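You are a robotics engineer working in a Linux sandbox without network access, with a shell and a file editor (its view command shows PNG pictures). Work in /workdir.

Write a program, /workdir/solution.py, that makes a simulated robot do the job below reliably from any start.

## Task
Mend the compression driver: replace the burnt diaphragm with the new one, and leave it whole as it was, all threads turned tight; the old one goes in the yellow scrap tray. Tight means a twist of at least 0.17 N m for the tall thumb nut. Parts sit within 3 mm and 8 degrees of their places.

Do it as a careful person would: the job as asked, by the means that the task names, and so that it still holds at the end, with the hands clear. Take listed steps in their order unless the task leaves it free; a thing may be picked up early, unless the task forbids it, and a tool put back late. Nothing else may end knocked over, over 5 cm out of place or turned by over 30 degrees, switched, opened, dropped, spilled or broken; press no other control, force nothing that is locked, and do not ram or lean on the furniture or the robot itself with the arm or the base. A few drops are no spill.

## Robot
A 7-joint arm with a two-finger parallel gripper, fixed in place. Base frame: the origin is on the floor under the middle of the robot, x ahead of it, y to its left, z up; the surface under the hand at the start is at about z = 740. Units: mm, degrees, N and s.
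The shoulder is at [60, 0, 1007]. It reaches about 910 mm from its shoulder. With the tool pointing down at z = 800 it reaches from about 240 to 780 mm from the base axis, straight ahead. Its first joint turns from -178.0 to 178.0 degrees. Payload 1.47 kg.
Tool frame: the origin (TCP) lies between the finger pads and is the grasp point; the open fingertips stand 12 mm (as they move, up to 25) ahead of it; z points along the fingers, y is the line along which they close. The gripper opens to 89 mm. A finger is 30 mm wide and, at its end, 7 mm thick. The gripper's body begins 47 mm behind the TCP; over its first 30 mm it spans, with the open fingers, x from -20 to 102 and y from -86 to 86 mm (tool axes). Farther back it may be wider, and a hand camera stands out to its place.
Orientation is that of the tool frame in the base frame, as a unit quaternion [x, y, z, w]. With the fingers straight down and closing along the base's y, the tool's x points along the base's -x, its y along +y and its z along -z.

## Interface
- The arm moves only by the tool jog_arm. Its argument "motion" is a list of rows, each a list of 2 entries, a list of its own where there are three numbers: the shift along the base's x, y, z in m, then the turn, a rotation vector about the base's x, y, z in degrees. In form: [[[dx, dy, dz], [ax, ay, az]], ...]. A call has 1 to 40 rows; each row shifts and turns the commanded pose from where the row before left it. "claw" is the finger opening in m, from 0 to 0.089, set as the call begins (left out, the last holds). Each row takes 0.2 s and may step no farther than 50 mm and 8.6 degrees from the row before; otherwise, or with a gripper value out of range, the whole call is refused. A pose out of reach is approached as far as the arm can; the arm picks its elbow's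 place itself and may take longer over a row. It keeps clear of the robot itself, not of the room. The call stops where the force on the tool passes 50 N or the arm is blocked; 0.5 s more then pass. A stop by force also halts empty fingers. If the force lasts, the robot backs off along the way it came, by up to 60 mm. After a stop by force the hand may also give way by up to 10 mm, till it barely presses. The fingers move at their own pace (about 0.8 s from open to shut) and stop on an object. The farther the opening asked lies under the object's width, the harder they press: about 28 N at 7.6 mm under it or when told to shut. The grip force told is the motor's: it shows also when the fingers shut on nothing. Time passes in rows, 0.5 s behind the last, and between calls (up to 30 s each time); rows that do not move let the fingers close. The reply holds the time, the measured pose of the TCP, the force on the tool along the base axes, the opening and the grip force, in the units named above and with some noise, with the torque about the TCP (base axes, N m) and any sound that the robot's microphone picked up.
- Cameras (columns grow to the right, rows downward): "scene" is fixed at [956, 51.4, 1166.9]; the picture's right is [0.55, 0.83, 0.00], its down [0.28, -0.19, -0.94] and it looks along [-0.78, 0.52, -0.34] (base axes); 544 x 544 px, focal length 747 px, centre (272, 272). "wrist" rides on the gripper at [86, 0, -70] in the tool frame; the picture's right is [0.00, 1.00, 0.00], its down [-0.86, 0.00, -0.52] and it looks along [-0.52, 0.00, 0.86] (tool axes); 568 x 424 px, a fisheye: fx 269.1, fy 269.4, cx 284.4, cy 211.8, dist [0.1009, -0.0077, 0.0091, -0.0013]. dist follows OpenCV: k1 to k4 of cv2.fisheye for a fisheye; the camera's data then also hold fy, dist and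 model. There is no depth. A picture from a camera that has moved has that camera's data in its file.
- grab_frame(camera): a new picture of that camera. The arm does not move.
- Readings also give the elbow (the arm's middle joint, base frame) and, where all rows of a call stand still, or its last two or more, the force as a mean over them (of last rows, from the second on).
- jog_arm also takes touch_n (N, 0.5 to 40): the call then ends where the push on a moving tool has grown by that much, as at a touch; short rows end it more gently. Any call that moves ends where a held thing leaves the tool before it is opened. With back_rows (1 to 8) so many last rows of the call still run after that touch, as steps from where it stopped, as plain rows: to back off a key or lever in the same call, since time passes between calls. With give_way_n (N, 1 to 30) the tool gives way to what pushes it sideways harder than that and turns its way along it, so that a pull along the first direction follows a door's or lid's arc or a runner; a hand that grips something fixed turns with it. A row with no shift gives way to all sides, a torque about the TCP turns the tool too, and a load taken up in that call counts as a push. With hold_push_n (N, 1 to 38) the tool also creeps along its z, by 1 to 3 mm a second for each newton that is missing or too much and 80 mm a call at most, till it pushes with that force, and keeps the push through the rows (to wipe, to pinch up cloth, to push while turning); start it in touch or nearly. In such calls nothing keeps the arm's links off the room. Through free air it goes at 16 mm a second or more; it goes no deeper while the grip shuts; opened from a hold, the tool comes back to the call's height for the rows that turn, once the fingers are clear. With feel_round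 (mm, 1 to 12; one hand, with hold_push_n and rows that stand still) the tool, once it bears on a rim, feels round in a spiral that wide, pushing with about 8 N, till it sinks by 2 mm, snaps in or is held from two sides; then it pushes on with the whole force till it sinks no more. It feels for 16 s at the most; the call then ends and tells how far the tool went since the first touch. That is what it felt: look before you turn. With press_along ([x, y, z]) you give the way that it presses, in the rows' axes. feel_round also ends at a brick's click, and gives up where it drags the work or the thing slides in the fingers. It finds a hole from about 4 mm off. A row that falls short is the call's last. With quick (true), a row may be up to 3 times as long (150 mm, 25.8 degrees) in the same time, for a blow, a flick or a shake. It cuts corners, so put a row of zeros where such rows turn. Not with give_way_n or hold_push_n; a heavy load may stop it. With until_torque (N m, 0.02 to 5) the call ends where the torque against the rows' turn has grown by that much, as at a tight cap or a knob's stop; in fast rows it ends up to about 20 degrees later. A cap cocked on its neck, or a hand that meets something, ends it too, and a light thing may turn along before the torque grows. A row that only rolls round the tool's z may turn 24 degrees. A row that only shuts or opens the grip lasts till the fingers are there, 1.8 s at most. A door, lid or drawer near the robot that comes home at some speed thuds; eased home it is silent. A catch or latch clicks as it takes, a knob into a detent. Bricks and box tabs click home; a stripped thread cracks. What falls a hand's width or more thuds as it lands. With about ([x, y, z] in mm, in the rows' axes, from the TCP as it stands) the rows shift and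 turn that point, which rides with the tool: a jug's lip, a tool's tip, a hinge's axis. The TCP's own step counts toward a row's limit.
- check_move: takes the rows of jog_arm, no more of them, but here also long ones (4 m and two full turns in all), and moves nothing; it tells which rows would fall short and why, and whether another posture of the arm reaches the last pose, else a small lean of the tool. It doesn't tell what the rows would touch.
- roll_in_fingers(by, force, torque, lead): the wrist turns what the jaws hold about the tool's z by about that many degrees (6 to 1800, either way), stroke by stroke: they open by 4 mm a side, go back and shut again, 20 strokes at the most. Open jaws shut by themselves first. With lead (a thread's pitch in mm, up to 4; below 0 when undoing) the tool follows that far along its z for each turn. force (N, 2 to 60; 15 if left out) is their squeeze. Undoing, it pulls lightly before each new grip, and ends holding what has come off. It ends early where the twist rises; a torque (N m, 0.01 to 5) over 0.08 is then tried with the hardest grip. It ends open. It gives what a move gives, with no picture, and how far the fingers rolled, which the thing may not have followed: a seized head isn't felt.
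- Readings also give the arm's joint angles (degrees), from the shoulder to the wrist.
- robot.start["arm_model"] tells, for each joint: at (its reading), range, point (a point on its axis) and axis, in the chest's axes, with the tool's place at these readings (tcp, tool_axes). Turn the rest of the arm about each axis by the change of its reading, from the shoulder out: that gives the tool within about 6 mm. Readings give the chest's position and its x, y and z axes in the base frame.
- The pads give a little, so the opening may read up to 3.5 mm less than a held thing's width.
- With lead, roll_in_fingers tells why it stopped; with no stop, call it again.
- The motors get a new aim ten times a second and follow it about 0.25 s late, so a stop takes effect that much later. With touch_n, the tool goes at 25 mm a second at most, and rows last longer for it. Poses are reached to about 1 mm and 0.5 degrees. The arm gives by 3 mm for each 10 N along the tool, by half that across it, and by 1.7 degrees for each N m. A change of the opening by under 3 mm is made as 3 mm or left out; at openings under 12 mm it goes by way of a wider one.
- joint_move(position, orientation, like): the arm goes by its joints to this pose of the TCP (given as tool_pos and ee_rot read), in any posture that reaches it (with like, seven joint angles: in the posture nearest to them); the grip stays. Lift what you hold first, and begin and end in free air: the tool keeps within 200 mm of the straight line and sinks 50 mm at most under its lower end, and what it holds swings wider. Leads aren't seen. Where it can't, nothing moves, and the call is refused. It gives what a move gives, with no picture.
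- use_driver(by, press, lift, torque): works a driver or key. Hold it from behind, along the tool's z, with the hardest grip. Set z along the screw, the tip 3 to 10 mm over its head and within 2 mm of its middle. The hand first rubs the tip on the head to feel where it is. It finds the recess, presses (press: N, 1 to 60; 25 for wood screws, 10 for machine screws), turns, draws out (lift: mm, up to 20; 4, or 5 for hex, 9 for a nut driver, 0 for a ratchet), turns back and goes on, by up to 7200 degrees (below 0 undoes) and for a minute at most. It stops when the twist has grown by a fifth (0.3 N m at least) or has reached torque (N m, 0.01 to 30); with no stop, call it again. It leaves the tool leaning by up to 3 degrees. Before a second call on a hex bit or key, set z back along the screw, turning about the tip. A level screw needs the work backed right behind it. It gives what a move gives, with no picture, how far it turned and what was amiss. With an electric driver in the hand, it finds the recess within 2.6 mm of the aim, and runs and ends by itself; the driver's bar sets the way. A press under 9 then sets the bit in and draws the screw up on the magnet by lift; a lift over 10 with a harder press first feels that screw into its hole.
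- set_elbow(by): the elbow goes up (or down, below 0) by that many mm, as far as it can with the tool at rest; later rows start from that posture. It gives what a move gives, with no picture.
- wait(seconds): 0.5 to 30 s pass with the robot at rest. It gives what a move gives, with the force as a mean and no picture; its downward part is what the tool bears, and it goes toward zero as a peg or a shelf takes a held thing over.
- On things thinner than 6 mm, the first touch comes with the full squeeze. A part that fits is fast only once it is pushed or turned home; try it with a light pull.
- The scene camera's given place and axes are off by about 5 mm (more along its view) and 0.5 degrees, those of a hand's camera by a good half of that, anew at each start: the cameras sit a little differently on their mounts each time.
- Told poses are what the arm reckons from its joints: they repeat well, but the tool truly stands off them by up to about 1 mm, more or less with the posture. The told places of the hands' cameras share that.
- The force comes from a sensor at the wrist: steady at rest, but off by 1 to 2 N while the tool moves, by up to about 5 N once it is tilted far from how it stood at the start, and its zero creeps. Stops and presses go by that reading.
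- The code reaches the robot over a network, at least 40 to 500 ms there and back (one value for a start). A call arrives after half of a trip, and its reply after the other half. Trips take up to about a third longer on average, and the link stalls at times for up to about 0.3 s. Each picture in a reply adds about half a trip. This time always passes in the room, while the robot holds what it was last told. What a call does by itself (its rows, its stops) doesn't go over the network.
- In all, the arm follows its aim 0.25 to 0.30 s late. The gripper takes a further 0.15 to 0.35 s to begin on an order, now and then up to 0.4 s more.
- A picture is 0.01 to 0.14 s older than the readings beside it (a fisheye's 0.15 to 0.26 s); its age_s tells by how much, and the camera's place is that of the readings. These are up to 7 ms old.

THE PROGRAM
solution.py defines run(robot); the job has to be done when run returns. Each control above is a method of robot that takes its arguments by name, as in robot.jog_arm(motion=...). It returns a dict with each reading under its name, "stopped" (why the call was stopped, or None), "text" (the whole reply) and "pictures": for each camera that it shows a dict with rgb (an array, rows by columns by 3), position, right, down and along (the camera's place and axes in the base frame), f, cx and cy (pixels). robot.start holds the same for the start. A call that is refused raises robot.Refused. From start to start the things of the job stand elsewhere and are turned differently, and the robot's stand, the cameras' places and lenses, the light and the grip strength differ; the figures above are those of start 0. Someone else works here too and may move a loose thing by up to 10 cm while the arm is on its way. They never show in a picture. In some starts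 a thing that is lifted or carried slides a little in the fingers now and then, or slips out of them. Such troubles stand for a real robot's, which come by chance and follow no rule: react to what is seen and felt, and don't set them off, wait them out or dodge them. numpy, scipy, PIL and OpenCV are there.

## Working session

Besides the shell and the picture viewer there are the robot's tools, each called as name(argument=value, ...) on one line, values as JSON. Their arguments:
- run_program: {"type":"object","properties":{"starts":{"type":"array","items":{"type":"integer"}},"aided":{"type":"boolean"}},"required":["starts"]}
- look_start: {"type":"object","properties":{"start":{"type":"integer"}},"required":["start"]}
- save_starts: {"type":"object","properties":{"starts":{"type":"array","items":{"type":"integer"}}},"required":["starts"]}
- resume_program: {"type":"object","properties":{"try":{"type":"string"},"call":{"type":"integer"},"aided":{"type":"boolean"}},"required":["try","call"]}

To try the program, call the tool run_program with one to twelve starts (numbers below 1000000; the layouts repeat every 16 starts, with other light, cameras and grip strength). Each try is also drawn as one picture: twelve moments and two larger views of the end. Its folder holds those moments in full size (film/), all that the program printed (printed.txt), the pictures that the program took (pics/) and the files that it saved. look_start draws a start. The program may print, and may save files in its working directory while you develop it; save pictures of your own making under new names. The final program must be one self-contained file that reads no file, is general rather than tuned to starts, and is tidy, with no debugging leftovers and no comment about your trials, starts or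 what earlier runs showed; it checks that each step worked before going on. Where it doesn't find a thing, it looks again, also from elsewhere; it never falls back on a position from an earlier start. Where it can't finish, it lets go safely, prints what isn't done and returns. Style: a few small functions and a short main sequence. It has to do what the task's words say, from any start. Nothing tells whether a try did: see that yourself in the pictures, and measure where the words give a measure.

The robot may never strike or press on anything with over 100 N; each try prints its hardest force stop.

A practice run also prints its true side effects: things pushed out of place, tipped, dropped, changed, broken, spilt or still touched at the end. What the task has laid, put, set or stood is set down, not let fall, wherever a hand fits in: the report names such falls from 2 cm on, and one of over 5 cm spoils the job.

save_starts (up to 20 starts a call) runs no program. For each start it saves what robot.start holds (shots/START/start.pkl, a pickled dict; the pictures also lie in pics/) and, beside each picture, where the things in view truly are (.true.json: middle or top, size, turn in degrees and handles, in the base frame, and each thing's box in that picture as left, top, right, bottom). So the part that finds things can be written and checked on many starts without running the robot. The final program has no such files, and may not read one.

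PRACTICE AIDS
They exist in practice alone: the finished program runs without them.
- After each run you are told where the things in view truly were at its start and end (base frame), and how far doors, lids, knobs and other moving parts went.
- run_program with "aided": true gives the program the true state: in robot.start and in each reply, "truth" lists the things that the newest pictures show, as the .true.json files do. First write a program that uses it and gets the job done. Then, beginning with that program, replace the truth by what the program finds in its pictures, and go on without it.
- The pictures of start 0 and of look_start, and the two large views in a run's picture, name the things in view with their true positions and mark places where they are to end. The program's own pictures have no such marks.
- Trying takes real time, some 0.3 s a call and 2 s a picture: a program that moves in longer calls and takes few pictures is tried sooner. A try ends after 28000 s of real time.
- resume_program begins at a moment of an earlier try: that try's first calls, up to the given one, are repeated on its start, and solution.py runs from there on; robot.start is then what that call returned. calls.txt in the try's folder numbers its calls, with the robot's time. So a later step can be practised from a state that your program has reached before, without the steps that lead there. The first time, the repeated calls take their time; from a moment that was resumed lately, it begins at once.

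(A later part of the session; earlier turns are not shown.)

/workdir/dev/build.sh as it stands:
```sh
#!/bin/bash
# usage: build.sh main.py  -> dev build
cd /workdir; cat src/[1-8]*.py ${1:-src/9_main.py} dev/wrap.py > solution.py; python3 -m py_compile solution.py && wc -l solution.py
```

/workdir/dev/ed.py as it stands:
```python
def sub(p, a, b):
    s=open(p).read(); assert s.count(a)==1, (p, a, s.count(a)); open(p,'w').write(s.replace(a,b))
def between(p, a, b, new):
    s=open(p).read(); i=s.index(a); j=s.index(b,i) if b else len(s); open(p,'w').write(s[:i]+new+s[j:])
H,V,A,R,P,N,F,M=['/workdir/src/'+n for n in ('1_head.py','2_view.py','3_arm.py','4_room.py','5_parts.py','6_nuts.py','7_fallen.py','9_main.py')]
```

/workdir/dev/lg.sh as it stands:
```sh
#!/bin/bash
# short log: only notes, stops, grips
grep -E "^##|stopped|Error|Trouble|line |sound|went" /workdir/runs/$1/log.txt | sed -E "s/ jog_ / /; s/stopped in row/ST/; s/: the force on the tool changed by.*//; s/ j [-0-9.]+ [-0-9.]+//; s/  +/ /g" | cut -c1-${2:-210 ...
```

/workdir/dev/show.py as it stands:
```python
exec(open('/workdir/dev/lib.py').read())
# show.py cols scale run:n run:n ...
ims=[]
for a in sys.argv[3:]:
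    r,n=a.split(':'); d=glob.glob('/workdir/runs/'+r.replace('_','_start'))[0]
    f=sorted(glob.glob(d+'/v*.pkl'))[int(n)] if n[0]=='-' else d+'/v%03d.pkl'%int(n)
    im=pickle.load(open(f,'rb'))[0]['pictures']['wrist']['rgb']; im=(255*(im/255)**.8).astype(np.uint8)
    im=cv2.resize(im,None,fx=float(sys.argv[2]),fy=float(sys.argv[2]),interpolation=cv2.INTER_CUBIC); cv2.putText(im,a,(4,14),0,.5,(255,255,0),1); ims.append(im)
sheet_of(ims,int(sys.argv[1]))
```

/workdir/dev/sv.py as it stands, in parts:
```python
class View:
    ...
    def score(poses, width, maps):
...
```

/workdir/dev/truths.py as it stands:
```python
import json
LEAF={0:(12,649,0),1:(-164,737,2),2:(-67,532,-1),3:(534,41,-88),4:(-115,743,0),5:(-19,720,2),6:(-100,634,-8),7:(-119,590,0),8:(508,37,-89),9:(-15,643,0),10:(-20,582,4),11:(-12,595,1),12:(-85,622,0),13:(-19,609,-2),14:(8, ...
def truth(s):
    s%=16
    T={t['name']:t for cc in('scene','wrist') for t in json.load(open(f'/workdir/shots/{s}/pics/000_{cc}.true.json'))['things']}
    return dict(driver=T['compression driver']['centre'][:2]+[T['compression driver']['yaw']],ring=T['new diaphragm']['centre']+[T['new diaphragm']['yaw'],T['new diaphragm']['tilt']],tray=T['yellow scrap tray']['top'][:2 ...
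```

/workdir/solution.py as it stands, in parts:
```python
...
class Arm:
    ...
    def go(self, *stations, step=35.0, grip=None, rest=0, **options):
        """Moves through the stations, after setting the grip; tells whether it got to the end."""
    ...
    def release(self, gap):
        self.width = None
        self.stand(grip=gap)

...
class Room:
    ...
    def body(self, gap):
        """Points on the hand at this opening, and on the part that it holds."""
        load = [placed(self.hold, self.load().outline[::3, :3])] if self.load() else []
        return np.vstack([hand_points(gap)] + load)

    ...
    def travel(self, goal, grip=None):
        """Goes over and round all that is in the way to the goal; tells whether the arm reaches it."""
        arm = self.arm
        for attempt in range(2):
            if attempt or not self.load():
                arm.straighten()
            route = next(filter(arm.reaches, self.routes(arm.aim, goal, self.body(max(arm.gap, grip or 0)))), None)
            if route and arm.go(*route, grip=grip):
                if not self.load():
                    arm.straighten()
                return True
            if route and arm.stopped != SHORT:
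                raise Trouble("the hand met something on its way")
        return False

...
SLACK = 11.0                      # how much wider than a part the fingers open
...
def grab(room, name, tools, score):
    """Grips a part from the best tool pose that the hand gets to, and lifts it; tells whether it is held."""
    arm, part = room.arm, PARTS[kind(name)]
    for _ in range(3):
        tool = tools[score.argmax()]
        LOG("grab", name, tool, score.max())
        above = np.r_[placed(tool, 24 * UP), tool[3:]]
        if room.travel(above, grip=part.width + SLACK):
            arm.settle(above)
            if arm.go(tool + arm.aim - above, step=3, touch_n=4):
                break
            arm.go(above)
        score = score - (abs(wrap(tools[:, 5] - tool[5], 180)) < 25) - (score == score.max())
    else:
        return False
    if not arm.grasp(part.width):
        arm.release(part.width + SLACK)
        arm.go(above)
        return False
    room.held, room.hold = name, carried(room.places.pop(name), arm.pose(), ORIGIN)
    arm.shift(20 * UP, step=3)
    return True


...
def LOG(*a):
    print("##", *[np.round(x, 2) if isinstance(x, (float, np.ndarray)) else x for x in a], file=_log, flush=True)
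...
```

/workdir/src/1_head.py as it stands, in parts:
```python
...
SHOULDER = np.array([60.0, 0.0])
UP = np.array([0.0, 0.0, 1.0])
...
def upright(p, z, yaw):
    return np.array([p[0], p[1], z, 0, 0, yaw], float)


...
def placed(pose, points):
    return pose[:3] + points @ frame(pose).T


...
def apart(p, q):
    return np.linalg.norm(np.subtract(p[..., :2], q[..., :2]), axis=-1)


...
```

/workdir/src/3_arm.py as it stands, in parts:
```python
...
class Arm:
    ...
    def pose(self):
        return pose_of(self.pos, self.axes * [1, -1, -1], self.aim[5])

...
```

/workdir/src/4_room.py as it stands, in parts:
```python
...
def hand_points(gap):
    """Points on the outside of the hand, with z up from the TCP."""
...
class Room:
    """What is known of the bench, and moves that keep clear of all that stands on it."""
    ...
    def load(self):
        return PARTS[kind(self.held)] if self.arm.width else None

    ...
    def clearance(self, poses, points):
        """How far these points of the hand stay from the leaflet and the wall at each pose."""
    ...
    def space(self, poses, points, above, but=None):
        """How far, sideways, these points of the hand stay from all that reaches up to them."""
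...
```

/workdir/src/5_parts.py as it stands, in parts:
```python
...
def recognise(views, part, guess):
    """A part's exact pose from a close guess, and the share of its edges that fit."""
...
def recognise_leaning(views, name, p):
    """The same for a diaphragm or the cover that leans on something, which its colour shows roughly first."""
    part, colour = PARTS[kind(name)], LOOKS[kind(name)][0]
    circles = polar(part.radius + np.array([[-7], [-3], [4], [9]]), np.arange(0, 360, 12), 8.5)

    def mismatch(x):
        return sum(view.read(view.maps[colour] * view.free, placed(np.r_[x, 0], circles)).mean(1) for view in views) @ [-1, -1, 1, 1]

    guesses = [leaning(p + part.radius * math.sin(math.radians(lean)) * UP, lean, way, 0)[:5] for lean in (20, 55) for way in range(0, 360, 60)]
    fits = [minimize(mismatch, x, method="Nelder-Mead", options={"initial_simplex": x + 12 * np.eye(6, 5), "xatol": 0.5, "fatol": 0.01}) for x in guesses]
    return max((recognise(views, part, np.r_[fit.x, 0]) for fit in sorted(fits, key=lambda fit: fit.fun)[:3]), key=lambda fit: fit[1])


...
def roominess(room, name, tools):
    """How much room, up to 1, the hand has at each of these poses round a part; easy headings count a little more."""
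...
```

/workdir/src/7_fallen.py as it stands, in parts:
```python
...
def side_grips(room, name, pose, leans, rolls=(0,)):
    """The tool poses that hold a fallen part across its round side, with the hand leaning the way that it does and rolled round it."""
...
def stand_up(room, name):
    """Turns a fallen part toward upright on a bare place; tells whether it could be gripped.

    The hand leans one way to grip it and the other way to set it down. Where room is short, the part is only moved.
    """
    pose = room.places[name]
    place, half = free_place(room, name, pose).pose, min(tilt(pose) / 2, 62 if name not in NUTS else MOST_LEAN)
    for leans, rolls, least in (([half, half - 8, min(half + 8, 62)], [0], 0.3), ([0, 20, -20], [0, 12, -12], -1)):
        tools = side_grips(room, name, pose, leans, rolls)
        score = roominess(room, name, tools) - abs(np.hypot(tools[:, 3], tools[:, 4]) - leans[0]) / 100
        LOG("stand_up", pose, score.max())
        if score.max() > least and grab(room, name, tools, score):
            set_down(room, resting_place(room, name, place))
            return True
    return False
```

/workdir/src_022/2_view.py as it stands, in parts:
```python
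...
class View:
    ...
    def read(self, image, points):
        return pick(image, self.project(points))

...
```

```bash
cd /workdir && cat > dev/t21.py <<'EOF'
exec(open('/workdir/dev/lib.py').read())
class A: width=None; aim=upright([300,400],900,50); gap=55.
room=Room(A()); vars(room).update(pickle.load(open('runs/024_start12/room13.pkl','rb')))
name='nut 3'; pose=np.array([309.11,715.01,783.64,0,179,0]); room.places[name]=pose
print(room.depth,room.inward,pose[:3]@room.inward,room.leaflet,room.places['driver'])
for leans,rolls in (([52,44,60],[0]),([0,20,-20],[0,12,-12])):
    tools=side_grips(room,name,pose,leans,rolls); points=np.vstack([hand_points(24.8),hand_points(35.8)])
    sc=roominess(room,name,tools); wrist=apart(np.array([placed(t,250*UP) for t in tools]),SHOULDER)
    for k in np.argsort(-sc)[:6]: print(tools[k],'%.2f'%sc[k],room.clearance(tools[k:k+1],points),room.space(tools[k:k+1],points,.3,but=name),wrist[k].round())
EOF
python3 dev/t21.py; sed -n 355,375p runs/024_start12/log.txt | cut -c1-250; grep " picture" runs/024_start12/log.txt | sed -n 52,60p | cut -c1-60
```

```text
(np.float64(140.54599546607747), np.float64(749.9199207364666)) [0. 1. 0.] 715.6871145652626 [-86.66 525.88 740.     0.     0.     0.54] [ 233.07  604.94  740.1     0.      0.   -162.27]
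[320.18 708.98 769.14  26.    45.03 150.  ] -0.30 [-3.54] [31.71] 747.0
[314.52 706.72 770.65  38.11  22.   120.  ] -0.31 [6.09] [-2.15] 653.0
[314.52 706.72 770.65  38.11  22.   -60.  ] -0.35 [6.09] [-2.15] 653.0
[318.03 710.22 770.65  22.    38.11 -30.  ] -0.36 [-7.39] [32.04] 745.0
[318.03 710.22 770.65  22.    38.11 150.  ] -0.36 [-7.39] [32.04] 745.0
[322.14 707.85 767.3   30.    51.96 150.  ] -0.38 [-0.09] [32.22] 749.0
[309.73 713.81 772.95  20.    -0.   -90.  ] 0.18 [8.94] [5.54] 676.0
[309.73 713.81 772.95  20.    -0.   -90.  ] 0.18 [8.94] [5.54] 676.0
[310.34 713.97 772.95  17.32  10.   -60.  ] -0.07 [0.32] [29.37] 704.0
[310.34 713.97 772.95  17.32  10.   -60.  ] -0.07 [0.32] [29.37] 704.0
[306.13 712.93 771.66   6.   -10.39 -60.  ] -0.61 [-13.15] [15.3] 716.0
[306.13 712.93 771.66   6.   -10.39 -60.  ] -0.61 [-13.15] [15.3] 716.0
## free [273.11 487.01 740.1 ] 63.61
366 827.7 jog_ [-64.5, -130.2, -187.0] -4  -> [214.3, 471.0, 839.2] 16.4 F [0.0, 0.3, -0.5] M [-0.05, 0.03, 0.01] g 70.6 0.0 j -7.0 53.4  
367 828.8 jog_ [0.0, 0.0, 0.0] 0  -> [214.5, 470.8, 838.9] 16.4 F [0.07, 0.32, -0.5] M [-0.05, 0.04, 0.01] g 70.6 0.0 j -7.0 53.4  
368 picture [('compres', [233.0, 604.0, 773.0], 18.0, 0), ('new dia', [124.0, 466.0, 748.0], 180.0, 0), ('driver ', [233.0, 604.0, 809.0], 18.0, 0), ('tall th', [-152.0, 405.0, 769.0], 115.0, 0), ('tall th', [-97.0, 404.0, 769.0], 61.0, 0), ('tall th
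## stand_up [309.11 715.01 783.64  -0.   179.    -0.  ] -0.31
## stand_up [309.11 715.01 783.64  -0.   179.    -0.  ] -0.8
## grab nut 3 [309.73 709.01 772.1   -0.     0.   -90.  ] -0.8
369 check 19 would fall short: row 14, 15, 16 (row 14: the arm is stretched; short by 4.0 mm and 1.0 degrees; no clear posture reaches the last pose from here; it does with the tool turned by [30.0, 0.0, 0.0] degr
370 check 30 would fall short: row 26, 27 (row 26: the arm is stretched; short by 12.0 mm and 0.0 degrees; no clear posture reaches the last pose from here; it does with the tool turned by [30.0, 0.0, 0.0] degrees
371 check 19 would fall short: row 15, 16 (row 15: the arm is stretched; short by 18.0 mm and 5.0 degrees; no clear posture reaches the last pose from here; it does with the tool turned by [30.0, 0.0, 0.0] degrees
372 check 30 would fall short: row 26, 27 (row 26: the arm is stretched; short by 13.0 mm and 0.0 degrees; no clear posture reaches the last pose from here; it does with the tool turned by [30.0, 0.0, 0.0] degrees
373 check 19 would fall short: row 15, 16 (row 15: the arm is stretched; short by 9.0 mm and 2.0 degrees; no clear posture reaches the last pose from here; it does with the tool turned by [30.0, 0.0, 0.0] degrees 
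374 check 32 would fall short: row 28, 29 (row 28: the arm is stretched; short by 14.0 mm and 0.0 degrees; no clear posture reaches the last pose from here; it does with the tool turned by [30.0, 0.0, 0.0] degrees
375 check 22 would fall short: row 18, 19 (row 18: the arm is stretched; short by 12.0 mm and 2.0 degrees; no clear posture reaches the last pose from here; it does with the tool turned by [30.0, 0.0, 0.0] degrees
376 check 35 would fall short: row 31, 32 (row 31: the arm is stretched; short by 14.0 mm and 0.0 degrees; no clear posture reaches the last pose from here; it does with the tool turned by [30.0, 0.0, 0.0] degrees
377 check 25 would fall short: row 21, 22 (row 21: the arm is stretched; short by 11.0 mm and 1.0 degrees; no clear posture reaches the last pose from here; it does with the tool turned by [30.0, 0.0, 0.0] degrees
378 check 39 would fall short: row 35, 36 (row 35: the arm is stretched; short by 11.0 mm and 0.0 degrees; no clear posture reaches the last pose from here; it does with the tool turned by [30.0, 0.0, 0.0] degrees
379 check 20 would fall short: row 15, 16, 17 (row 15: the arm is stretched; short by 4.0 mm and 1.0 degrees; no clear posture reaches the last pose from here; it does with the tool turned by [30.0, 0.0, 0.0] degr
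380 check 31 would fall short: row 27, 28 (row 27: the arm is stretched; short by 13.0 mm and 0.0 degrees; no clear posture reaches the last pose from here; it does with the tool turned by [30.0, 0.0, 0.0] degrees
381 check 20 would fall short: row 16, 17 (row 16: the arm is stretched; short by 16.0 mm and 5.0 degrees; no clear posture reaches the last pose from here; it does with the tool turned by [30.0, 0.0, 0.0] degrees
382 check 31 would fall short: row 27, 28 (row 27: the arm is stretched; short by 13.0 mm and 0.0 degrees; no clear posture reaches the last pose from here; it does with the tool turned by [30.0, 0.0, 0.0] degrees
1700 picture [('compres', [233.0, 604.0, 773.0], 18.0, 0), (
1918 picture [('compres', [233.0, 604.0, 773.0], 18.0, 0), (
1922 picture [('compres', [233.0, 604.0, 773.0], 18.0, 0), (
1926 picture [('compres', [233.0, 604.0, 773.0], 18.0, 0), (
2136 picture [('compres', [233.0, 604.0, 773.0], 18.0, 0), (
2140 picture [('compres', [233.0, 604.0, 773.0], 18.0, 0), (
2144 picture [('compres', [233.0, 604.0, 773.0], 18.0, 0), (
2362 picture [('compres', [233.0, 604.0, 773.0], 18.0, 0), (
2366 picture [('compres', [233.0, 604.0, 773.0], 18.0, 0), (
```

```bash
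cd /workdir && sed -i 's/\[0, 12, -12\], -1))/[0, 12, -12], -0.4))/' src/7_fallen.py && python3 dev/t18.py 024_2:14:c:593,597,601 024_9:14:c:371,375,379; grep "locate cover" runs/024_start2/log.txt runs/024_start9/log.txt | cut -c1-200
```

```text
024_2:14:c:593,597,601 ([332.0, 439.0, 793.0], -16.0, 43) [[-4.0, 0.0, -54.0]]
    [325.94 448.99 778.13  31.09  15.26 -23.1 ] tilt 35 share 0.35 6.4s
024_9:14:c:371,375,379 ([246.0, 445.0, 793.0], -33.0, 42) [[2.0, 2.0, -52.0]]
    [256.05 448.87 779.77  12.58 -30.91 -24.79] tilt 33 share 0.33 8.3s
runs/024_start2/log.txt:## locate cover last [297.74 505.61 788.9 ] fit [ 297.75  505.5   788.7    -0.     -0.   -196.61] 0.72
runs/024_start2/log.txt:## locate cover last [285.32 441.17 795.9 ] fit [ 288.03  442.05  791.81    0.94   -5.67 -229.18] 0.11
runs/024_start2/log.txt:## locate cover last [285.32 441.17 795.9 ] fit [325.92 449.02 778.18  31.14  15.29 -23.07] 0.34
runs/024_start2/log.txt:## locate cover last [285.32 441.17 795.9 ] fit [325.92 449.02 778.18  31.14  15.29 -23.07] 0.34
runs/024_start2/log.txt:## locate cover last [285.32 441.17 795.9 ] fit [325.92 449.02 778.18  31.14  15.29 -23.07] 0.34
runs/024_start2/log.txt:## locate cover last [285.32 441.17 795.9 ] fit [325.92 449.02 778.18  31.14  15.29 -23.07] 0.34
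runs/024_start2/log.txt:## locate cover last [285.32 441.17 795.9 ] fit [325.92 449.02 778.18  31.14  15.29 -23.07] 0.34
runs/024_start2/log.txt:## locate cover last [285.32 441.17 795.9 ] fit [325.92 449.02 778.18  31.14  15.29 -23.07] 0.34
runs/024_start2/log.txt:## locate cover last [285.32 441.17 795.9 ] fit [326.1  448.82 778.15  31.71  13.42 -22.38] 0.31
runs/024_start2/log.txt:## locate cover last [285.32 441.17 795.9 ] fit [326.1  448.82 778.15  31.71  13.42 -22.38] 0.31
runs/024_start2/log.txt:## locate cover last [285.32 441.17 795.9 ] fit [326.1  448.82 778.15  31.71  13.42 -22.38] 0.31
runs/024_start2/log.txt:## locate cover last [285.32 441.17 795.9 ] fit [326.1  448.82 778.15  31.71  13.42 -22.38] 0.31
runs/024_start2/log.txt:## locate cover last [285.32 441.17 795.9 ] fit [326.1  448.82 778.15  31.71  13.42 -22.38] 0.31
runs/024_start9/log.txt:## locate cover last [315.71 470.82 790.5 ] fit [ 315.75  470.87  790.44   -0.     -0.   -209.75] 0.79
runs/024_start9/log.txt:## locate cover last [286.47 446.18 847.5 ] fit [ 287.02  444.87  842.19   -2.87   -4.88 -189.83] 0.1
runs/024_start9/log.txt:## locate cover last [286.47 446.18 847.5 ] fit [256.05 448.87 779.77  12.58 -30.91 -24.79] 0.33
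runs/024_start9/log.txt:## locate cover last [286.47 446.18 847.5 ] fit [256.05 448.87 779.77  12.58 -30.91 -24.79] 0.33
runs/024_start9/log.txt:## locate cover last [286.47 446.18 847.5 ] fit [256.05 448.87 779.77  12.58 -30.91 -24.79] 0.33
runs/024_start9/log.txt:## locate cover last [286.47 446.18 847.5 ] fit [256.05 448.87 779.77  12.58 -30.91 -24.79] 0.33
runs/024_start9/log.txt:## locate cover last [286.47 446.18 847.5 ] fit [256.05 448.87 779.77  12.58 -30.91 -24.79] 0.33
runs/024_start9/log.txt:## locate cover last [286.47 446.18 847.5 ] fit [256.05 448.87 779.77  12.58 -30.91 -24.79] 0.33
runs/024_start9/log.txt:## locate cover last [286.47 446.18 847.5 ] fit [255.92 448.77 779.49  12.16 -31.19 -24.54] 0.34
runs/024_start9/log.txt:## locate cover last [286.47 446.18 847.5 ] fit [255.92 448.77 779.49  12.16 -31.19 -24.54] 0.34
runs/024_start9/log.txt:## locate cover last [286.47 446.18 847.5 ] fit [255.92 448.77 779.49  12.16 -31.19 -24.54] 0.34
runs/024_start9/log.txt:## locate cover last [286.47 446.18 847.5 ] fit [255.92 448.77 779.49  12.16 -31.19 -24.54] 0.34
runs/024_start9/log.txt:## locate cover last [286.47 446.18 847.5 ] fit [255.92 448.77 779.49  12.16 -31.19 -24.54] 0.34
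```

```bash
cd /workdir && python3 dev/show.py 3 1 024_2:593 024_2:597 024_2:601 024_9:371 024_9:375 024_9:379
```

```text
(no output)
```

View /workdir/pics/a.png

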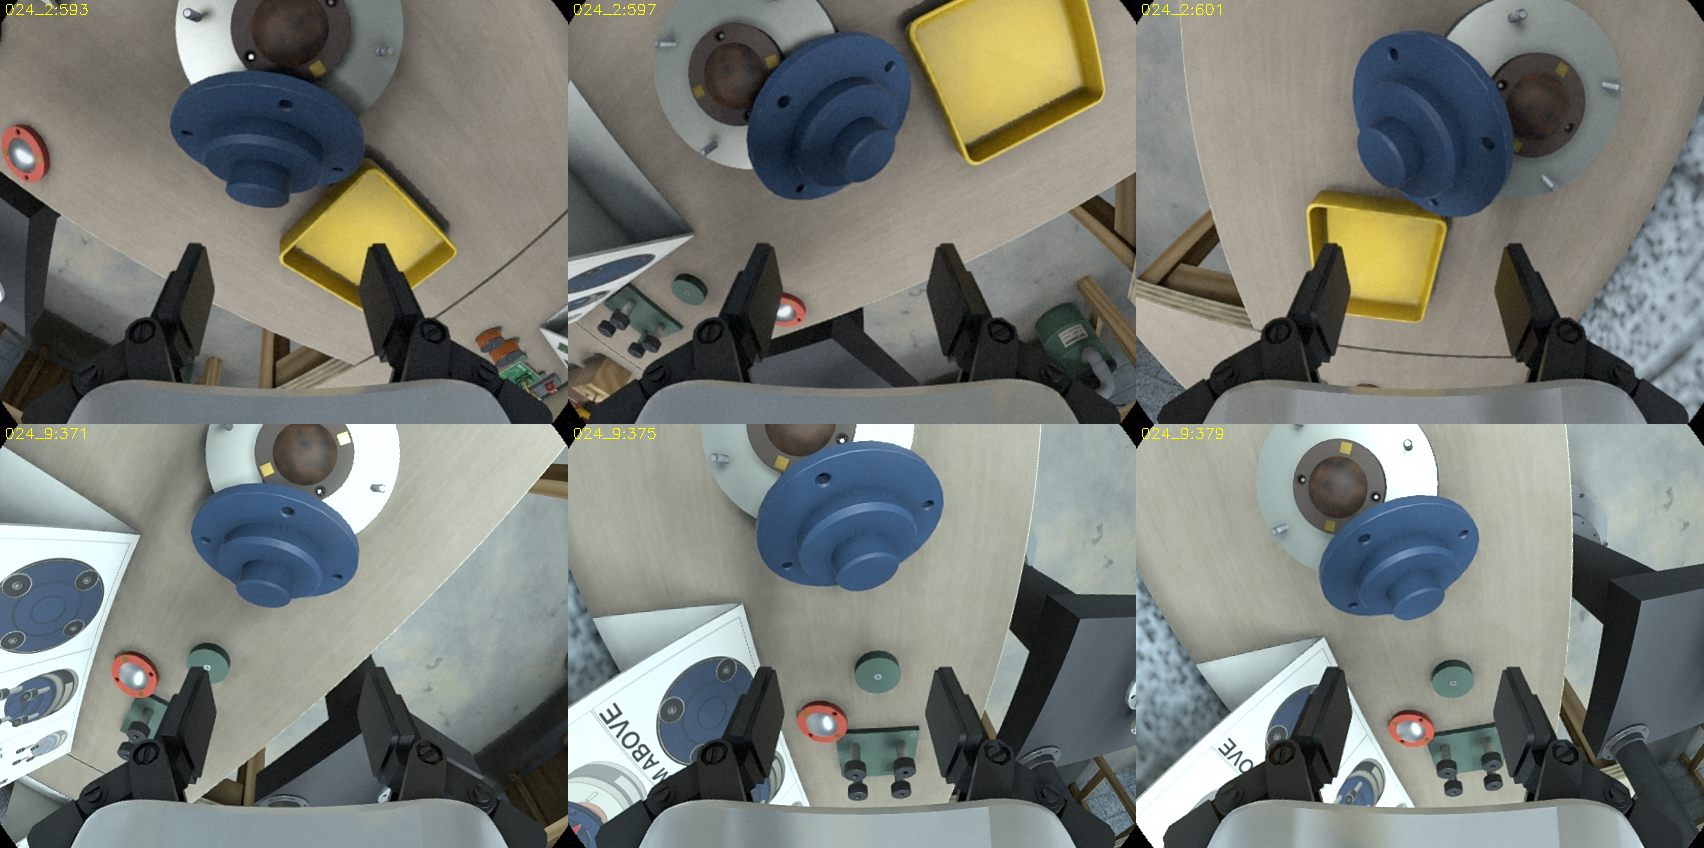

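```bash
cd /workdir && cat > /tmp/e.py <<'EOF'
exec(open('/workdir/dev/ed.py').read())
sub(P,'''    return max((recognise(views, part, np.r_[fit.x, 0]) for fit in sorted(fits, key=lambda fit: fit.fun)[:3]), key=lambda fit: fit[1])
''','''    starts = [np.r_[fit.x[:3], steeper * fit.x[3:], 0] for fit in sorted(fits, key=lambda fit: fit.fun)[:3] for steeper in (1, 1.35)]
    return max((recognise(views, part, start) for start in starts), key=lambda fit: fit[1])
''')
EOF
python3 /tmp/e.py; python3 dev/t18.py 024_2:14:c:593,597,601 024_9:14:c:371,375,379; grep -h "locate" runs/02[34]_*/log.txt | awk '{print}' | grep -v " 0\.   *-\?0\.  " | cut -c1-170 | awk '!s[$0]++' | tail -50
```

```text
024_2:14:c:593,597,601 ([332.0, 439.0, 793.0], -16.0, 43) [[-4.0, 0.0, -54.0]]
    [325.41 449.83 777.92  38.2   19.43 -24.36] tilt 43 share 0.54 11.8s
024_9:14:c:371,375,379 ([246.0, 445.0, 793.0], -33.0, 42) [[2.0, 2.0, -52.0]]
    [257.17 449.34 779.26  14.49 -39.48 -24.  ] tilt 42 share 0.56 10.9s
## locate nut 3 last [309.29 715.33 782.8 ] fit [309.16 715.11 782.67  -0.   179.    -0.  ] 0.7
## locate nut 3 last [309.16 715.11 782.67] fit [309.16 715.11 782.67  -0.   179.    -0.  ] 0
## locate nut 3 last [309.16 715.11 782.67] fit [309.52 715.3  782.42  -0.   179.     0.  ] 0.61
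## locate nut 3 last [309.52 715.3  782.42] fit [309.52 715.3  782.42  -0.   179.     0.  ] 0
## locate nut 3 last [309.52 715.3  782.42] fit [308.95 715.36 782.22  -0.   179.    -0.  ] 0.7
## locate nut 3 last [308.95 715.36 782.22] fit [308.95 715.36 782.22  -0.   179.    -0.  ] 0
## locate nut 3 last [308.95 715.36 782.22] fit [309.31 715.36 783.26  -0.   179.    -0.  ] 0.59
## locate nut 3 last [309.31 715.36 783.26] fit [309.31 715.36 783.26  -0.   179.    -0.  ] 0
## locate nut 3 last [309.31 715.36 783.26] fit [309.06 715.33 782.34  -0.   179.    -0.  ] 0.68
## locate nut 3 last [309.06 715.33 782.34] fit [309.06 715.33 782.34  -0.   179.    -0.  ] 0
## locate nut 3 last [309.06 715.33 782.34] fit [309.31 715.35 782.79  -0.   179.    -0.  ] 0.61
## locate nut 3 last [309.31 715.35 782.79] fit [309.31 715.35 782.79  -0.   179.    -0.  ] 0
## locate nut 3 last [309.31 715.35 782.79] fit [309.15 715.29 782.72  -0.   179.    -0.  ] 0.69
## locate nut 3 last [309.15 715.29 782.72] fit [309.15 715.29 782.72  -0.   179.    -0.  ] 0
## locate nut 3 last [309.15 715.29 782.72] fit [309.27 715.31 782.97  -0.   179.    -0.  ] 0.59
## locate nut 1 last [256.69 483.46 796.9 ] fit [256.89 483.61 796.7   -0.    -0.     0.  ] 0.74
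## locate nut 1 last [-102.04  353.69  747.71] fit [-102.13  352.86  747.71   -0.      0.    115.16] 0.58
## locate nut 2 last [-47.58 354.36 747.22] fit [-47.12 354.01 747.18  -0.     0.   110.36] 0.75
## locate nut 3 last [338.8  527.77 796.9 ] fit [338.8  527.69 796.9   -0.    -0.    -0.  ] 0.75
## locate nut 3 last [338.57 417.98 751.4 ] fit [339.93 419.2  752.67  -0.    -0.   206.24] 0.05
## locate nut 3 last [338.57 417.98 751.4 ] fit [385.37 421.19 744.7  -51.38 -55.3   -0.  ] 0.63
## locate nut 3 last [385.37 421.19 744.7 ] fit [385.37 421.19 744.7  -51.38 -55.3   -0.  ] 0
## locate nut 3 last [385.37 421.19 744.7 ] fit [385.38 421.4  744.56 -50.89 -55.81   0.  ] 0.59
## locate nut 3 last [385.38 421.4  744.56] fit [385.38 421.4  744.56 -50.89 -55.81   0.  ] 0
## locate nut 3 last [385.38 421.4  744.56] fit [385.43 421.42 744.34 -50.59 -55.47   0.  ] 0.57
## locate nut 3 last [385.43 421.42 744.34] fit [385.43 421.42 744.34 -50.59 -55.47   0.  ] 0
## locate nut 3 last [385.43 421.42 744.34] fit [385.34 421.42 744.8  -50.94 -55.78   0.  ] 0.55
## locate nut 3 last [385.34 421.42 744.8 ] fit [385.34 421.42 744.8  -50.94 -55.78   0.  ] 0
## locate nut 3 last [385.34 421.42 744.8 ] fit [385.22 421.34 744.33 -50.81 -55.55   0.  ] 0.57
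## locate nut 3 last [385.22 421.34 744.33] fit [385.22 421.34 744.33 -50.81 -55.55   0.  ] 0
## locate nut 3 last [385.22 421.34 744.33] fit [385.46 421.44 743.75 -50.71 -55.35  -0.  ] 0.54
## locate nut 3 last [319.89 379.61 744.07] fit [ 319.89  379.61  744.07  -25.78   70.73 -117.16] 0
## locate nut 3 last [319.89 379.61 744.07] fit [318.87 380.44 743.38 -24.05  70.28   0.  ] 0.57
## locate nut 3 last [276.8  380.87 739.34] fit [277.88 378.23 739.05  -0.     0.    40.96] 0.81
## locate cover last [297.74 505.61 788.9 ] fit [ 297.75  505.5   788.7    -0.     -0.   -196.61] 0.72
## locate cover last [285.32 441.17 795.9 ] fit [ 288.03  442.05  791.81    0.94   -5.67 -229.18] 0.11
## locate cover last [285.32 441.17 795.9 ] fit [325.92 449.02 778.18  31.14  15.29 -23.07] 0.34
## locate cover last [285.32 441.17 795.9 ] fit [326.1  448.82 778.15  31.71  13.42 -22.38] 0.31
## locate nut 1 last [-53.19 404.48 749.07] fit [-52.38 403.81 748.45  -0.    -0.   110.27] 0.75
## locate nut 2 last [  2.31 404.   748.94] fit [  2.18 403.71 748.64  -0.     0.   100.14] 0.77
## locate nut 4 last [-53.08 459.25 749.49] fit [-52.35 458.81 748.59  -0.     0.   105.21] 0.74
## locate nut 3 last [360.75 482.98 798.5 ] fit [360.84 483.07 798.6   -0.    -0.     0.  ] 0.77
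## locate nut 3 last [305.51 478.98 840.4 ] fit [302.44 479.68 841.04   0.71   5.12 186.31] 0.14
## locate nut 3 last [305.51 478.98 840.4 ] fit [475.75 588.77 745.5   -7.35 -75.18   0.  ] 0.56
## locate nut 3 last [391.82 366.51 740.13] fit [ 391.56  365.66  740.26   -0.     -0.   -114.22] 0.85
## locate nut 3 last [  1.7  459.71 748.95] fit [  1.47 459.43 748.64  -0.     0.    -0.42] 0.79
## locate cover last [315.71 470.82 790.5 ] fit [ 315.75  470.87  790.44   -0.     -0.   -209.75] 0.79
## locate cover last [286.47 446.18 847.5 ] fit [ 287.02  444.87  842.19   -2.87   -4.88 -189.83] 0.1
## locate cover last [286.47 446.18 847.5 ] fit [256.05 448.87 779.77  12.58 -30.91 -24.79] 0.33
## locate cover last [286.47 446.18 847.5 ] fit [255.92 448.77 779.49  12.16 -31.19 -24.54] 0.34
```

```bash
cd /workdir && dev/lg.sh 024_start2 200 | sed -n '/step 13/,/step 14/p' | head -70
```

```text
## ===== step 13 nut 3 parking_pin 615.1
## locate nut 3 last [338.8 527.77 796.9 ] fit [338.8 527.69 796.9 -0. -0. -0. ] 0.75
## off nut 3 2304.0 axis [339.07 528.13 856.9 ] seen [338.8 527.69 796.9 -0. -0. -0. ] stud [338.8 527.77 738.9 ]
## DROP nut 3 0.14 [339.1 458.7 872.7]
## locate nut 3 last [338.57 417.98 751.4 ] fit [339.93 419.2 752.67 -0. -0. 206.24] 0.05
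## locate nut 3 last [338.57 417.98 751.4 ] fit [385.37 421.19 744.7 -51.38 -55.3 -0. ] 0.63
## free [319.37 385.19 738.9 ] 62.35
## stand_up [385.37 421.19 744.7 -51.38 -55.3 -0. ] -2.13
## stand_up [385.37 421.19 744.7 -51.38 -55.3 -0. ] -0.46
## grab nut 3 [364.38 440.7 773.68 -0. -0. 137.1 ] -0.46
317 789.2 [0.0, 0.0, -24.0] 0 {'touch_n': 4} -> [363.9, 440.7, 791.3] 137.3 F [0.0, 0.6, 1.4] M [-0.06, -0.04, 0.0] g 35.6 0.1 ST 4
## grab nut 3 [364.38 440.7 773.68 -0. -0. -42.9 ] -1.52
323 803.2 [0.0, 0.0, -24.0] 0 {'touch_n': 4} -> [364.7, 441.0, 790.9] -42.7 F [-0.1, -0.2, 1.4] M [0.01, -0.02, -0.01] g 35.6 0.1 ST 5
## grab nut 3 [364.38 440.7 773.68 -0. -0. 137.1 ] -3.46
328 815.6 [0.0, 0.0, -24.0] 0 {'touch_n': 4} -> [365.1, 440.8, 791.2] 137.2 F [0.5, 0.3, 1.4] M [0.02, -0.02, -0.01] g 35.6 0.7 ST 4
## locate nut 3 last [385.37 421.19 744.7 ] fit [385.37 421.19 744.7 -51.38 -55.3 -0. ] 0
## locate nut 3 last [385.37 421.19 744.7 ] fit [385.38 421.4 744.56 -50.89 -55.81 0. ] 0.59
## free [319.38 373.4 738.9 ] 65.91
## stand_up [385.38 421.4 744.56 -50.89 -55.81 0. ] -1.99
## stand_up [385.38 421.4 744.56 -50.89 -55.81 0. ] -0.48
## grab nut 3 [364.2 440.71 773.51 -0. -0. 137.64] -0.48
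346 849.8 [0.0, 0.0, -24.0] 0 {'touch_n': 4} -> [364.6, 441.1, 791.0] 137.7 F [0.1, 0.5, 1.5] M [-0.02, -0.06, -0.01] g 35.6 0.1 ST 5
## grab nut 3 [364.2 440.71 773.51 -0. -0. -42.36] -1.52
353 865.2 [0.0, 0.0, -24.0] 0 {'touch_n': 4} -> [365.0, 440.9, 791.0] -42.2 F [-0.6, 0.0, 1.4] M [-0.06, -0.07, -0.01] g 35.2 0.1 ST 5
## grab nut 3 [364.2 440.71 773.51 -0. -0. 137.64] -3.48
359 879.0 [0.0, -0.0, -24.0] 0 {'touch_n': 4} -> [364.6, 441.9, 791.3] 137.8 F [0.2, 0.4, 1.6] M [-0.01, -0.06, -0.02] g 35.6 0.3 ST 5
## locate nut 3 last [385.38 421.4 744.56] fit [385.38 421.4 744.56 -50.89 -55.81 0. ] 0
## locate nut 3 last [385.38 421.4 744.56] fit [385.43 421.42 744.34 -50.59 -55.47 0. ] 0.57
## free [319.43 379.42 738.9 ] 63.54
## stand_up [385.43 421.42 744.34 -50.59 -55.47 0. ] -2.01
## stand_up [385.43 421.42 744.34 -50.59 -55.47 0. ] -0.48
## grab nut 3 [364.3 440.69 773.56 -0. -0. 137.63] -0.48
377 913.3 [0.0, 0.0, -24.0] 0 {'touch_n': 4} -> [364.3, 441.4, 790.9] 137.8 F [-0.4, 0.1, 1.4] M [-0.08, -0.02, 0.0] g 35.2 0.2 ST 5
## grab nut 3 [364.3 440.69 773.56 -0. -0. -42.37] -1.52
382 925.5 [0.0, 0.0, -24.0] 0 {'touch_n': 4} -> [364.8, 440.7, 791.0] -42.1 F [-0.6, 0.2, 2.3] M [-0.06, -0.09, -0.01] g 35.6 0.2 ST 5
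## grab nut 3 [364.3 440.69 773.56 -0. -0. 137.63] -3.48
389 940.8 [0.0, -0.0, -24.0] 0 {'touch_n': 4} -> [365.5, 441.2, 791.0] 137.7 F [-0.1, 0.4, 1.8] M [-0.02, -0.06, 0.0] g 35.6 0.1 ST 5
## locate nut 3 last [385.43 421.42 744.34] fit [385.43 421.42 744.34 -50.59 -55.47 0. ] 0
## locate nut 3 last [385.43 421.42 744.34] fit [385.34 421.42 744.8 -50.94 -55.78 0. ] 0.55
## free [319.34 379.42 738.9 ] 66.8
## stand_up [385.34 421.42 744.8 -50.94 -55.78 0. ] -1.99
## stand_up [385.34 421.42 744.8 -50.94 -55.78 0. ] -0.48
## grab nut 3 [364.17 440.75 773.74 -0. -0. 137.6 ] -0.48
406 975.4 [0.0, 0.0, -24.0] 0 {'touch_n': 4} -> [364.9, 441.0, 791.1] 137.7 F [-0.3, -0.2, 1.8] M [-0.02, -0.05, -0.02] g 35.2 0.0 ST 5
## grab nut 3 [364.17 440.75 773.74 -0. -0. -42.4 ] -1.52
411 987.7 [0.0, 0.0, -24.0] 0 {'touch_n': 4} -> [364.5, 440.6, 790.7] -41.9 F [-0.2, 0.4, 2.1] M [-0.06, -0.03, -0.01] g 35.6 0.1 ST 5
## grab nut 3 [364.17 440.75 773.74 -0. -0. 137.6 ] -3.48
418 1003.0 [0.0, 0.0, -24.0] 0 {'touch_n': 4} -> [364.4, 441.1, 790.9] 137.5 F [0.0, 0.4, 1.6] M [0.0, -0.08, -0.02] g 35.6 0.3 ST 5
## locate nut 3 last [385.34 421.42 744.8 ] fit [385.34 421.42 744.8 -50.94 -55.78 0. ] 0
## locate nut 3 last [385.34 421.42 744.8 ] fit [385.22 421.34 744.33 -50.81 -55.55 0. ] 0.57
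## free [319.22 379.34 738.9 ] 66.93
## stand_up [385.22 421.34 744.33 -50.81 -55.55 0. ] -2.0
## stand_up [385.22 421.34 744.33 -50.81 -55.55 0. ] -0.46
## grab nut 3 [364.09 440.66 773.43 -0. -0. 137.55] -0.46
435 1035.8 [0.0, 0.0, -24.0] 0 {'touch_n': 4} -> [364.9, 440.9, 791.1] 137.8 F [0.3, 0.3, 1.8] M [-0.02, -0.02, 0.0] g 35.6 0.2 ST 5
## grab nut 3 [364.09 440.66 773.43 -0. -0. -42.45] -1.5
440 1048.3 [0.0, 0.0, -24.0] 0 {'touch_n': 4} -> [364.8, 441.3, 790.9] -42.3 F [-0.8, -0.6, 1.7] M [0.01, -0.1, -0.02] g 35.2 0.1 ST 5
## grab nut 3 [364.09 440.66 773.43 -0. -0. 137.55] -3.46
445 1060.6 [0.0, 0.0, -24.0] 0 {'touch_n': 4} -> [364.3, 441.0, 790.6] 137.5 F [-0.5, -0.4, 0.9] M [0.03, -0.07, 0.0] g 35.2 0.1 ST 5
## locate nut 3 last [385.22 421.34 744.33] fit [385.22 421.34 744.33 -50.81 -55.55 0. ] 0
## locate nut 3 last [385.22 421.34 744.33] fit [385.46 421.44 743.75 -50.71 -55.35 -0. ] 0.54
## free [319.46 379.44 738.9 ] 66.68
## stand_up [385.46 421.44 743.75 -50.71 -55.35 -0. ] -2.05
## stand_up [385.46 421.44 743.75 -50.71 -55.35 -0. ] -0.49
## grab nut 3 [364.38 440.75 772.98 -0. -0. 137.51] -0.49
## hold nut 3 [ -29.04 -0.09 -28.47 0.08 75.21 -137.5 ] -> [ -29.46 0.06 -27.17 -0.33 76.93 -137.56] 0.31
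471 1110.8 [0.0, 0.0, -10.0] 0 {'touch_n': 3.0} -> [347.2, 389.6, 772.5] 20.1 F [0.0, 0.1, 0.0] M [-0.02, -0.02, -0.01] g 24.1 27.8 ST 5
## approach nut 3 [ 0.48 0.14 -2.35]
## locate nut 3 last [319.89 379.61 744.07] fit [ 319.89 379.61 744.07 -25.78 70.73 -117.16] 0
## locate nut 3 last [319.89 379.61 744.07] fit [318.87 380.44 743.38 -24.05 70.28 0. ] 0.57
```

```bash
cd /workdir && cat > dev/t21.py <<'EOF'
exec(open('/workdir/dev/lib.py').read())
class A: width=None; aim=upright([300,400],900,50); gap=55.
room=Room(A()); vars(room).update(pickle.load(open('runs/024_start2/room13.pkl','rb')))
name='nut 3'; pose=np.array([385.37,421.19,744.7,-51.38,-55.3,0]); room.places[name]=pose
print(room.places['tray'],room.places['driver'])
for leans,rolls in (([38,30,46],[0]),([0,20,-20],[0,12,-12])):
    tools=side_grips(room,name,pose,leans,rolls); points=np.vstack([hand_points(24.8),hand_points(35.8)])
    sc=roominess(room,name,tools); wrist=apart(np.array([placed(t,250*UP) for t in tools]),SHOULDER)
    for k in np.argsort(-sc)[:6]: print(tools[k],'%.2f'%sc[k],room.clearance(tools[k:k+1],points),room.space(tools[k:k+1],points,.3,but=name),wrist[k].round())
EOF
python3 dev/t21.py; grep -h "## grab" runs/022*/log.txt | awk '{print $NF}' | sort -n | head -8 | xargs
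```

```text
[453.13 419.25 740.     0.     0.     0.  ] [ 297.74  505.61  738.9     0.      0.   -196.64]
[356.46 448.05 773.99 -20.42 -21.98 -42.9 ] -2.00 [59.52] [-15.47] 571.0
[354.42 449.94 773.13 -25.87 -27.84 -42.9 ] -3.63 [23.08] [-28.5] 584.0
[352.49 451.74 771.88 -31.31 -33.7  137.1 ] -4.69 [1.71] [-37.1] 596.0
[354.42 449.94 773.13 -25.87 -27.84 137.1 ] -5.00 [23.08] [-39.56] 584.0
[356.46 448.05 773.99 -20.42 -21.98 137.1 ] -5.19 [59.52] [-41.09] 571.0
[352.49 451.74 771.88 -31.31 -33.7  -42.9 ] -5.53 [1.71] [-43.7] 596.0
[363.74 447.14 774.08   4.82  22.82 137.1 ] -0.25 [164.29] [-1.55] 585.0
[363.74 447.14 774.08   4.82  22.82 -42.9 ] -0.26 [186.01] [-1.55] 585.0
[356.22 442.42 774.08  -4.82 -22.82 -42.9 ] -0.31 [108.73] [-1.98] 504.0
[360.86 443.96 774.52  13.61  14.65 137.1 ] -0.35 [150.29] [-2.37] 530.0
[360.86 443.96 774.52  13.61  14.65 -42.9 ] -0.36 [182.88] [-2.37] 530.0
[357.9  440.85 774.08  22.4    6.48 137.1 ] -0.37 [137.3] [-2.5] 475.0
0.83 0.85 0.91 0.92 0.96 1.07 1.16 1.21
```

```bash
cd /workdir && cat > /tmp/e.py <<'EOF'
exec(open('/workdir/dev/ed.py').read())
sub(F,'[0, 12, -12], -0.4))','[0, 12, -12], -1))')
sub(R,'''        for attempt in range(2):
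            if attempt or not (self.load() or tilt''','''        if self.clearance([goal], self.body(grip or self.arm.gap))[0] < 0:
            return False
        for attempt in range(2):
            if attempt or not (self.load() or tilt''')
sub(P,'''        tool = tools[score.argmax()]
        LOG("grab", name, tool, score.max())
        above = np.r_[placed(tool, 24 * UP), tool[3:]]
        if room.travel(above, grip=part.width + SLACK):''','''        tool, gap = tools[score.argmax()], part.width + (SLACK if score.max() > 0.2 else SLACK / 2)
        LOG("grab", name, tool, score.max())
        above = np.r_[placed(tool, 24 * UP), tool[3:]]
        if room.travel(above, grip=gap):''')
sub(P,'''        arm.release(part.width + SLACK)
        arm.go(above)
        return False''','''        arm.release(gap)
        arm.go(above)
        return False''')
EOF
python3 /tmp/e.py; grep -n "straighten" src/*.py dev/e16.py; dev/build.sh dev/e16.py; python3 -c "import ast;ast.parse(open('/workdir/solution.py').read())"
```

```text
src/4_room.py:173:    def straighten(self):
src/4_room.py:190:                self.straighten()
1423 solution.py
```

run_program(starts=[2,9,11,12], aided=true)

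```text
start 2: the program ran to its end; ended at 2415 s after 1504 calls; force stops 1, the hardest at 50 N; side effects: hf nut3 is still touched; picture: runs/025_start2/film.png
truly, at the start (base frame, mm): compression driver middle [298.0, 506.0, 773.0], turned -17.0 degrees; new diaphragm middle [148.0, 299.0, 748.0], turned 24.0 degrees; driver cover middle [298.0, 506.0, 809.0], turned -17.0 degrees; tall thumb nut middle [257.0, 484.0, 819.0], turned -17.0 degrees; tall thumb nut middle [320.0, 465.0, 819.0], turned -17.0 degrees; tall thumb nut middle [339.0, 528.0, 819.0], turned -17.0 degrees; tall thumb nut middle [276.0, 547.0, 819.0], turned -17.0 degrees; yellow scrap tray top [455.0, 422.0, 744.0], turned 0.0 degrees; leaflet middle [-67.0, 532.0, 873.0], turned -1.0 degrees
truly, at the end (base frame, mm): compression driver middle [297.0, 506.0, 773.0], turned -16.0 degrees; driver cover middle [298.0, 507.0, 809.0], turned 164.0 degrees; tall thumb nut middle [-103.0, 355.0, 769.0], turned 134.0 degrees; tall thumb nut middle [-47.0, 354.0, 769.0], turned 33.0 degrees; tall thumb nut middle [214.0, 419.0, 812.0], turned 105.0 degrees; tall thumb nut middle [-102.0, 409.0, 769.0], turned 176.0 degrees; burnt diaphragm middle [450.0, 425.0, 752.0], turned -150.0 degrees; yellow scrap tray top [458.0, 421.0, 744.0], turned -1.0 degrees; scrap tray middle [458.0, 421.0, 754.0], turned -1.0 degrees; leaflet middle [-68.0, 536.0, 873.0], turned 0.0 degrees
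truly, parts that move: way bar (green end pushed in: it drives in; red: o slides from -5 (shut) to 5 (open) mm: 5 at the start, 5 to 5 on the way, 5 at the end; electric cross screwdriver shaft turns from 0 (shut) to 360 (open) degrees: -0 at the start, -0 to -0 on the way, -0 at the end
the nut slipped from the fingers
the cover slipped from the fingers
the burnt diaphragm slipped from the fingers
the new diaphragm slipped from the fingers
the new diaphragm slipped from the fingers
the new diaphragm slipped from the fingers
the cover slipped from the fingers
the cover slipped from the fingers
the cover slipped from the fingers
21 the hand met something on its way

start 9: the program ran to its end; ended at 1360 s after 914 calls; force stops 0; side effects: hf diaphragm is still touched; picture: runs/025_start9/film.png
truly, at the start (base frame, mm): compression driver middle [316.0, 471.0, 773.0], turned -30.0 degrees; new diaphragm middle [49.0, 494.0, 752.0], turned -133.0 degrees; driver cover middle [316.0, 471.0, 809.0], turned -30.0 degrees; tall thumb nut middle [271.0, 459.0, 819.0], turned -30.0 degrees; tall thumb nut middle [328.0, 426.0, 819.0], turned -30.0 degrees; tall thumb nut middle [361.0, 483.0, 819.0], turned -30.0 degrees; tall thumb nut middle [304.0, 516.0, 819.0], turned -30.0 degrees; yellow scrap tray top [505.0, 472.0, 744.0], turned 0.0 degrees
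truly, at the end (base frame, mm): compression driver middle [316.0, 471.0, 773.0], turned -30.0 degrees; new diaphragm middle [357.0, 310.0, 829.0], turned -125.0 degrees; driver cover middle [208.0, 381.0, 759.0], turned -20.0 degrees; tall thumb nut middle [-52.0, 405.0, 769.0], turned 14.0 degrees; tall thumb nut middle [3.0, 405.0, 769.0], turned 13.0 degrees; tall thumb nut middle [3.0, 460.0, 769.0], turned -73.0 degrees; tall thumb nut middle [-52.0, 459.0, 769.0], turned 10.0 degrees; burnt diaphragm middle [502.0, 476.0, 752.0], turned -115.0 degrees; yellow scrap tray top [505.0, 472.0, 744.0], turned 0.0 degrees; scrap tray middle [505.0, 472.0, 754.0], turned 0.0 degrees
truly, parts that move: electric cross screwdriver shaft turns from 0 (shut) to 360 (open) degrees: -0 at the start, -0 to -0 on the way, -0 at the end; way bar (green end pushed in: it drives in; red: o slides from -5 (shut) to 5 (open) mm: 5 at the start, 5 to 5 on the way, 5 at the end
the nut slipped from the fingers
the cover slipped from the fingers
the burnt diaphragm slipped from the fingers
the new diaphragm slipped from the fingers
16 could not bring the new diaphragm to its place

start 11: the program crashed; ended at 2022 s after 1042 calls; force stops 0; side effects: hf nut3 is still touched; picture: runs/025_start11/film.png
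truly, at the start (base frame, mm): compression driver middle [293.0, 479.0, 773.0], turned -20.0 degrees; new diaphragm middle [157.0, 416.0, 748.0], turned -92.0 degrees; driver cover middle [293.0, 479.0, 809.0], turned -20.0 degrees; tall thumb nut middle [251.0, 459.0, 819.0], turned -20.0 degrees; tall thumb nut middle [313.0, 436.0, 819.0], turned -20.0 degrees; tall thumb nut middle [336.0, 498.0, 819.0], turned -20.0 degrees; tall thumb nut middle [274.0, 521.0, 819.0], turned -20.0 degrees; yellow scrap tray top [505.0, 422.0, 744.0], turned 0.0 degrees; leaflet middle [-12.0, 595.0, 873.0], turned 1.0 degrees
truly, at the end (base frame, mm): compression driver middle [293.0, 478.0, 773.0], turned -20.0 degrees; driver cover middle [293.0, 478.0, 809.0], turned 160.0 degrees; tall thumb nut middle [3.0, 354.0, 769.0], turned 20.0 degrees; tall thumb nut middle [353.0, 371.0, 785.0], turned -156.0 degrees; burnt diaphragm middle [513.0, 439.0, 752.0], turned -99.0 degrees; yellow scrap tray top [517.0, 435.0, 744.0], turned 0.0 degrees; scrap tray middle [517.0, 435.0, 754.0], turned 0.0 degrees; leaflet middle [-12.0, 595.0, 873.0], turned 1.0 degrees
truly, parts that move: electric cross screwdriver shaft turns from 0 (shut) to 360 (open) degrees: -0 at the start, -0 to -0 on the way, -0 at the end; way bar (green end pushed in: it drives in; red: o slides from -5 (shut) to 5 (open) mm: 5 at the start, 5 to 5 on the way, 5 at the end
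the nut slipped from the fingers
the cover slipped from the fingers
the burnt diaphragm slipped from the fingers
the new diaphragm slipped from the fingers
the new diaphragm slipped from the fingers
the new diaphragm slipped from the fingers
the new diaphragm slipped from the fingers
the cover slipped from the fingers
the cover slipped from the fingers
the cover slipped from the fingers
the cover slipped from the fingers
Traceback (most recent call last):
  File "solution.py", line 1410, in run
    _run(Spy(robot))
    ~~~~^^^^^^^^^^^^
  File "solution.py", line 1379, in run
    LOG("===== upturn"); upturn("nut 3"); step("nut 3",parking_pin,None,unscrew); print("all ok")
                                          ~~~~^^^^^^^^^^^^^^^^^^^^^^^^^^^^^^^^^^
  File "solution.py", line 1357, in step
    move(room,name,goal,*a); pending.clear()
    ~~~~^^^^^^^^^^^^^^^^^^^
  File "solution.py", line 1078, in move
    pose = locate(room, name)
  File "solution.py", line 932, in locate
    part, last = PARTS[kind(name)], room.places[name]
                                    ~~~~~~~~~~~^^^^^^
KeyError: 'nut 3'

start 12: the program ran to its end; ended at 1396 s after 682 calls; force stops 0; side effects: none; picture: runs/025_start12/film.png
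truly, at the start (base frame, mm): compression driver middle [233.0, 604.0, 773.0], turned 18.0 degrees; new diaphragm middle [124.0, 466.0, 748.0], turned 180.0 degrees; driver cover middle [233.0, 604.0, 809.0], turned 18.0 degrees; tall thumb nut middle [212.0, 563.0, 819.0], turned 18.0 degrees; tall thumb nut middle [275.0, 583.0, 819.0], turned 18.0 degrees; tall thumb nut middle [255.0, 646.0, 819.0], turned 18.0 degrees; tall thumb nut middle [192.0, 626.0, 819.0], turned 18.0 degrees; yellow scrap tray top [405.0, 472.0, 744.0], turned 0.0 degrees; leaflet middle [-85.0, 622.0, 873.0], turned 0.0 degrees; electric cross screwdriver middle [-467.0, 349.0, 899.0], turned 0.0 degrees; way bar (green end pushed in: it drives in; red: o middle [-467.0, 344.0, 848.0], slid to 5.0 (shut -5.0, open 5.0)
truly, at the end (base frame, mm): compression driver middle [233.0, 604.0, 773.0], turned 18.0 degrees; new diaphragm middle [199.0, 539.0, 769.0], turned -8.0 degrees; driver cover middle [211.0, 403.0, 759.0], turned 21.0 degrees; tall thumb nut middle [-153.0, 404.0, 769.0], turned 118.0 degrees; tall thumb nut middle [-97.0, 404.0, 769.0], turned 62.0 degrees; tall thumb nut middle [-97.0, 460.0, 769.0], turned -86.0 degrees; tall thumb nut middle [-152.0, 459.0, 769.0], turned 49.0 degrees; burnt diaphragm middle [400.0, 475.0, 752.0], turned -139.0 degrees; yellow scrap tray top [405.0, 472.0, 744.0], turned 0.0 degrees; leaflet middle [-85.0, 622.0, 873.0], turned 0.0 degrees; scrap tray middle [405.0, 472.0, 754.0], turned 0.0 degrees
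truly, parts that move: way bar (green end pushed in: it drives in; red: o slides from -5 (shut) to 5 (open) mm: 5 at the start, 5 to 5 on the way, 5 at the end; electric cross screwdriver shaft turns from 0 (shut) to 360 (open) degrees: -0 at the start, -0 to -0 on the way, -0 at the end
the nut slipped from the fingers
the cover slipped from the fingers
the burnt diaphragm slipped from the fingers
the new diaphragm slipped from the fingers
the new diaphragm slipped from the fingers
17 did not find the new diaphragm
```

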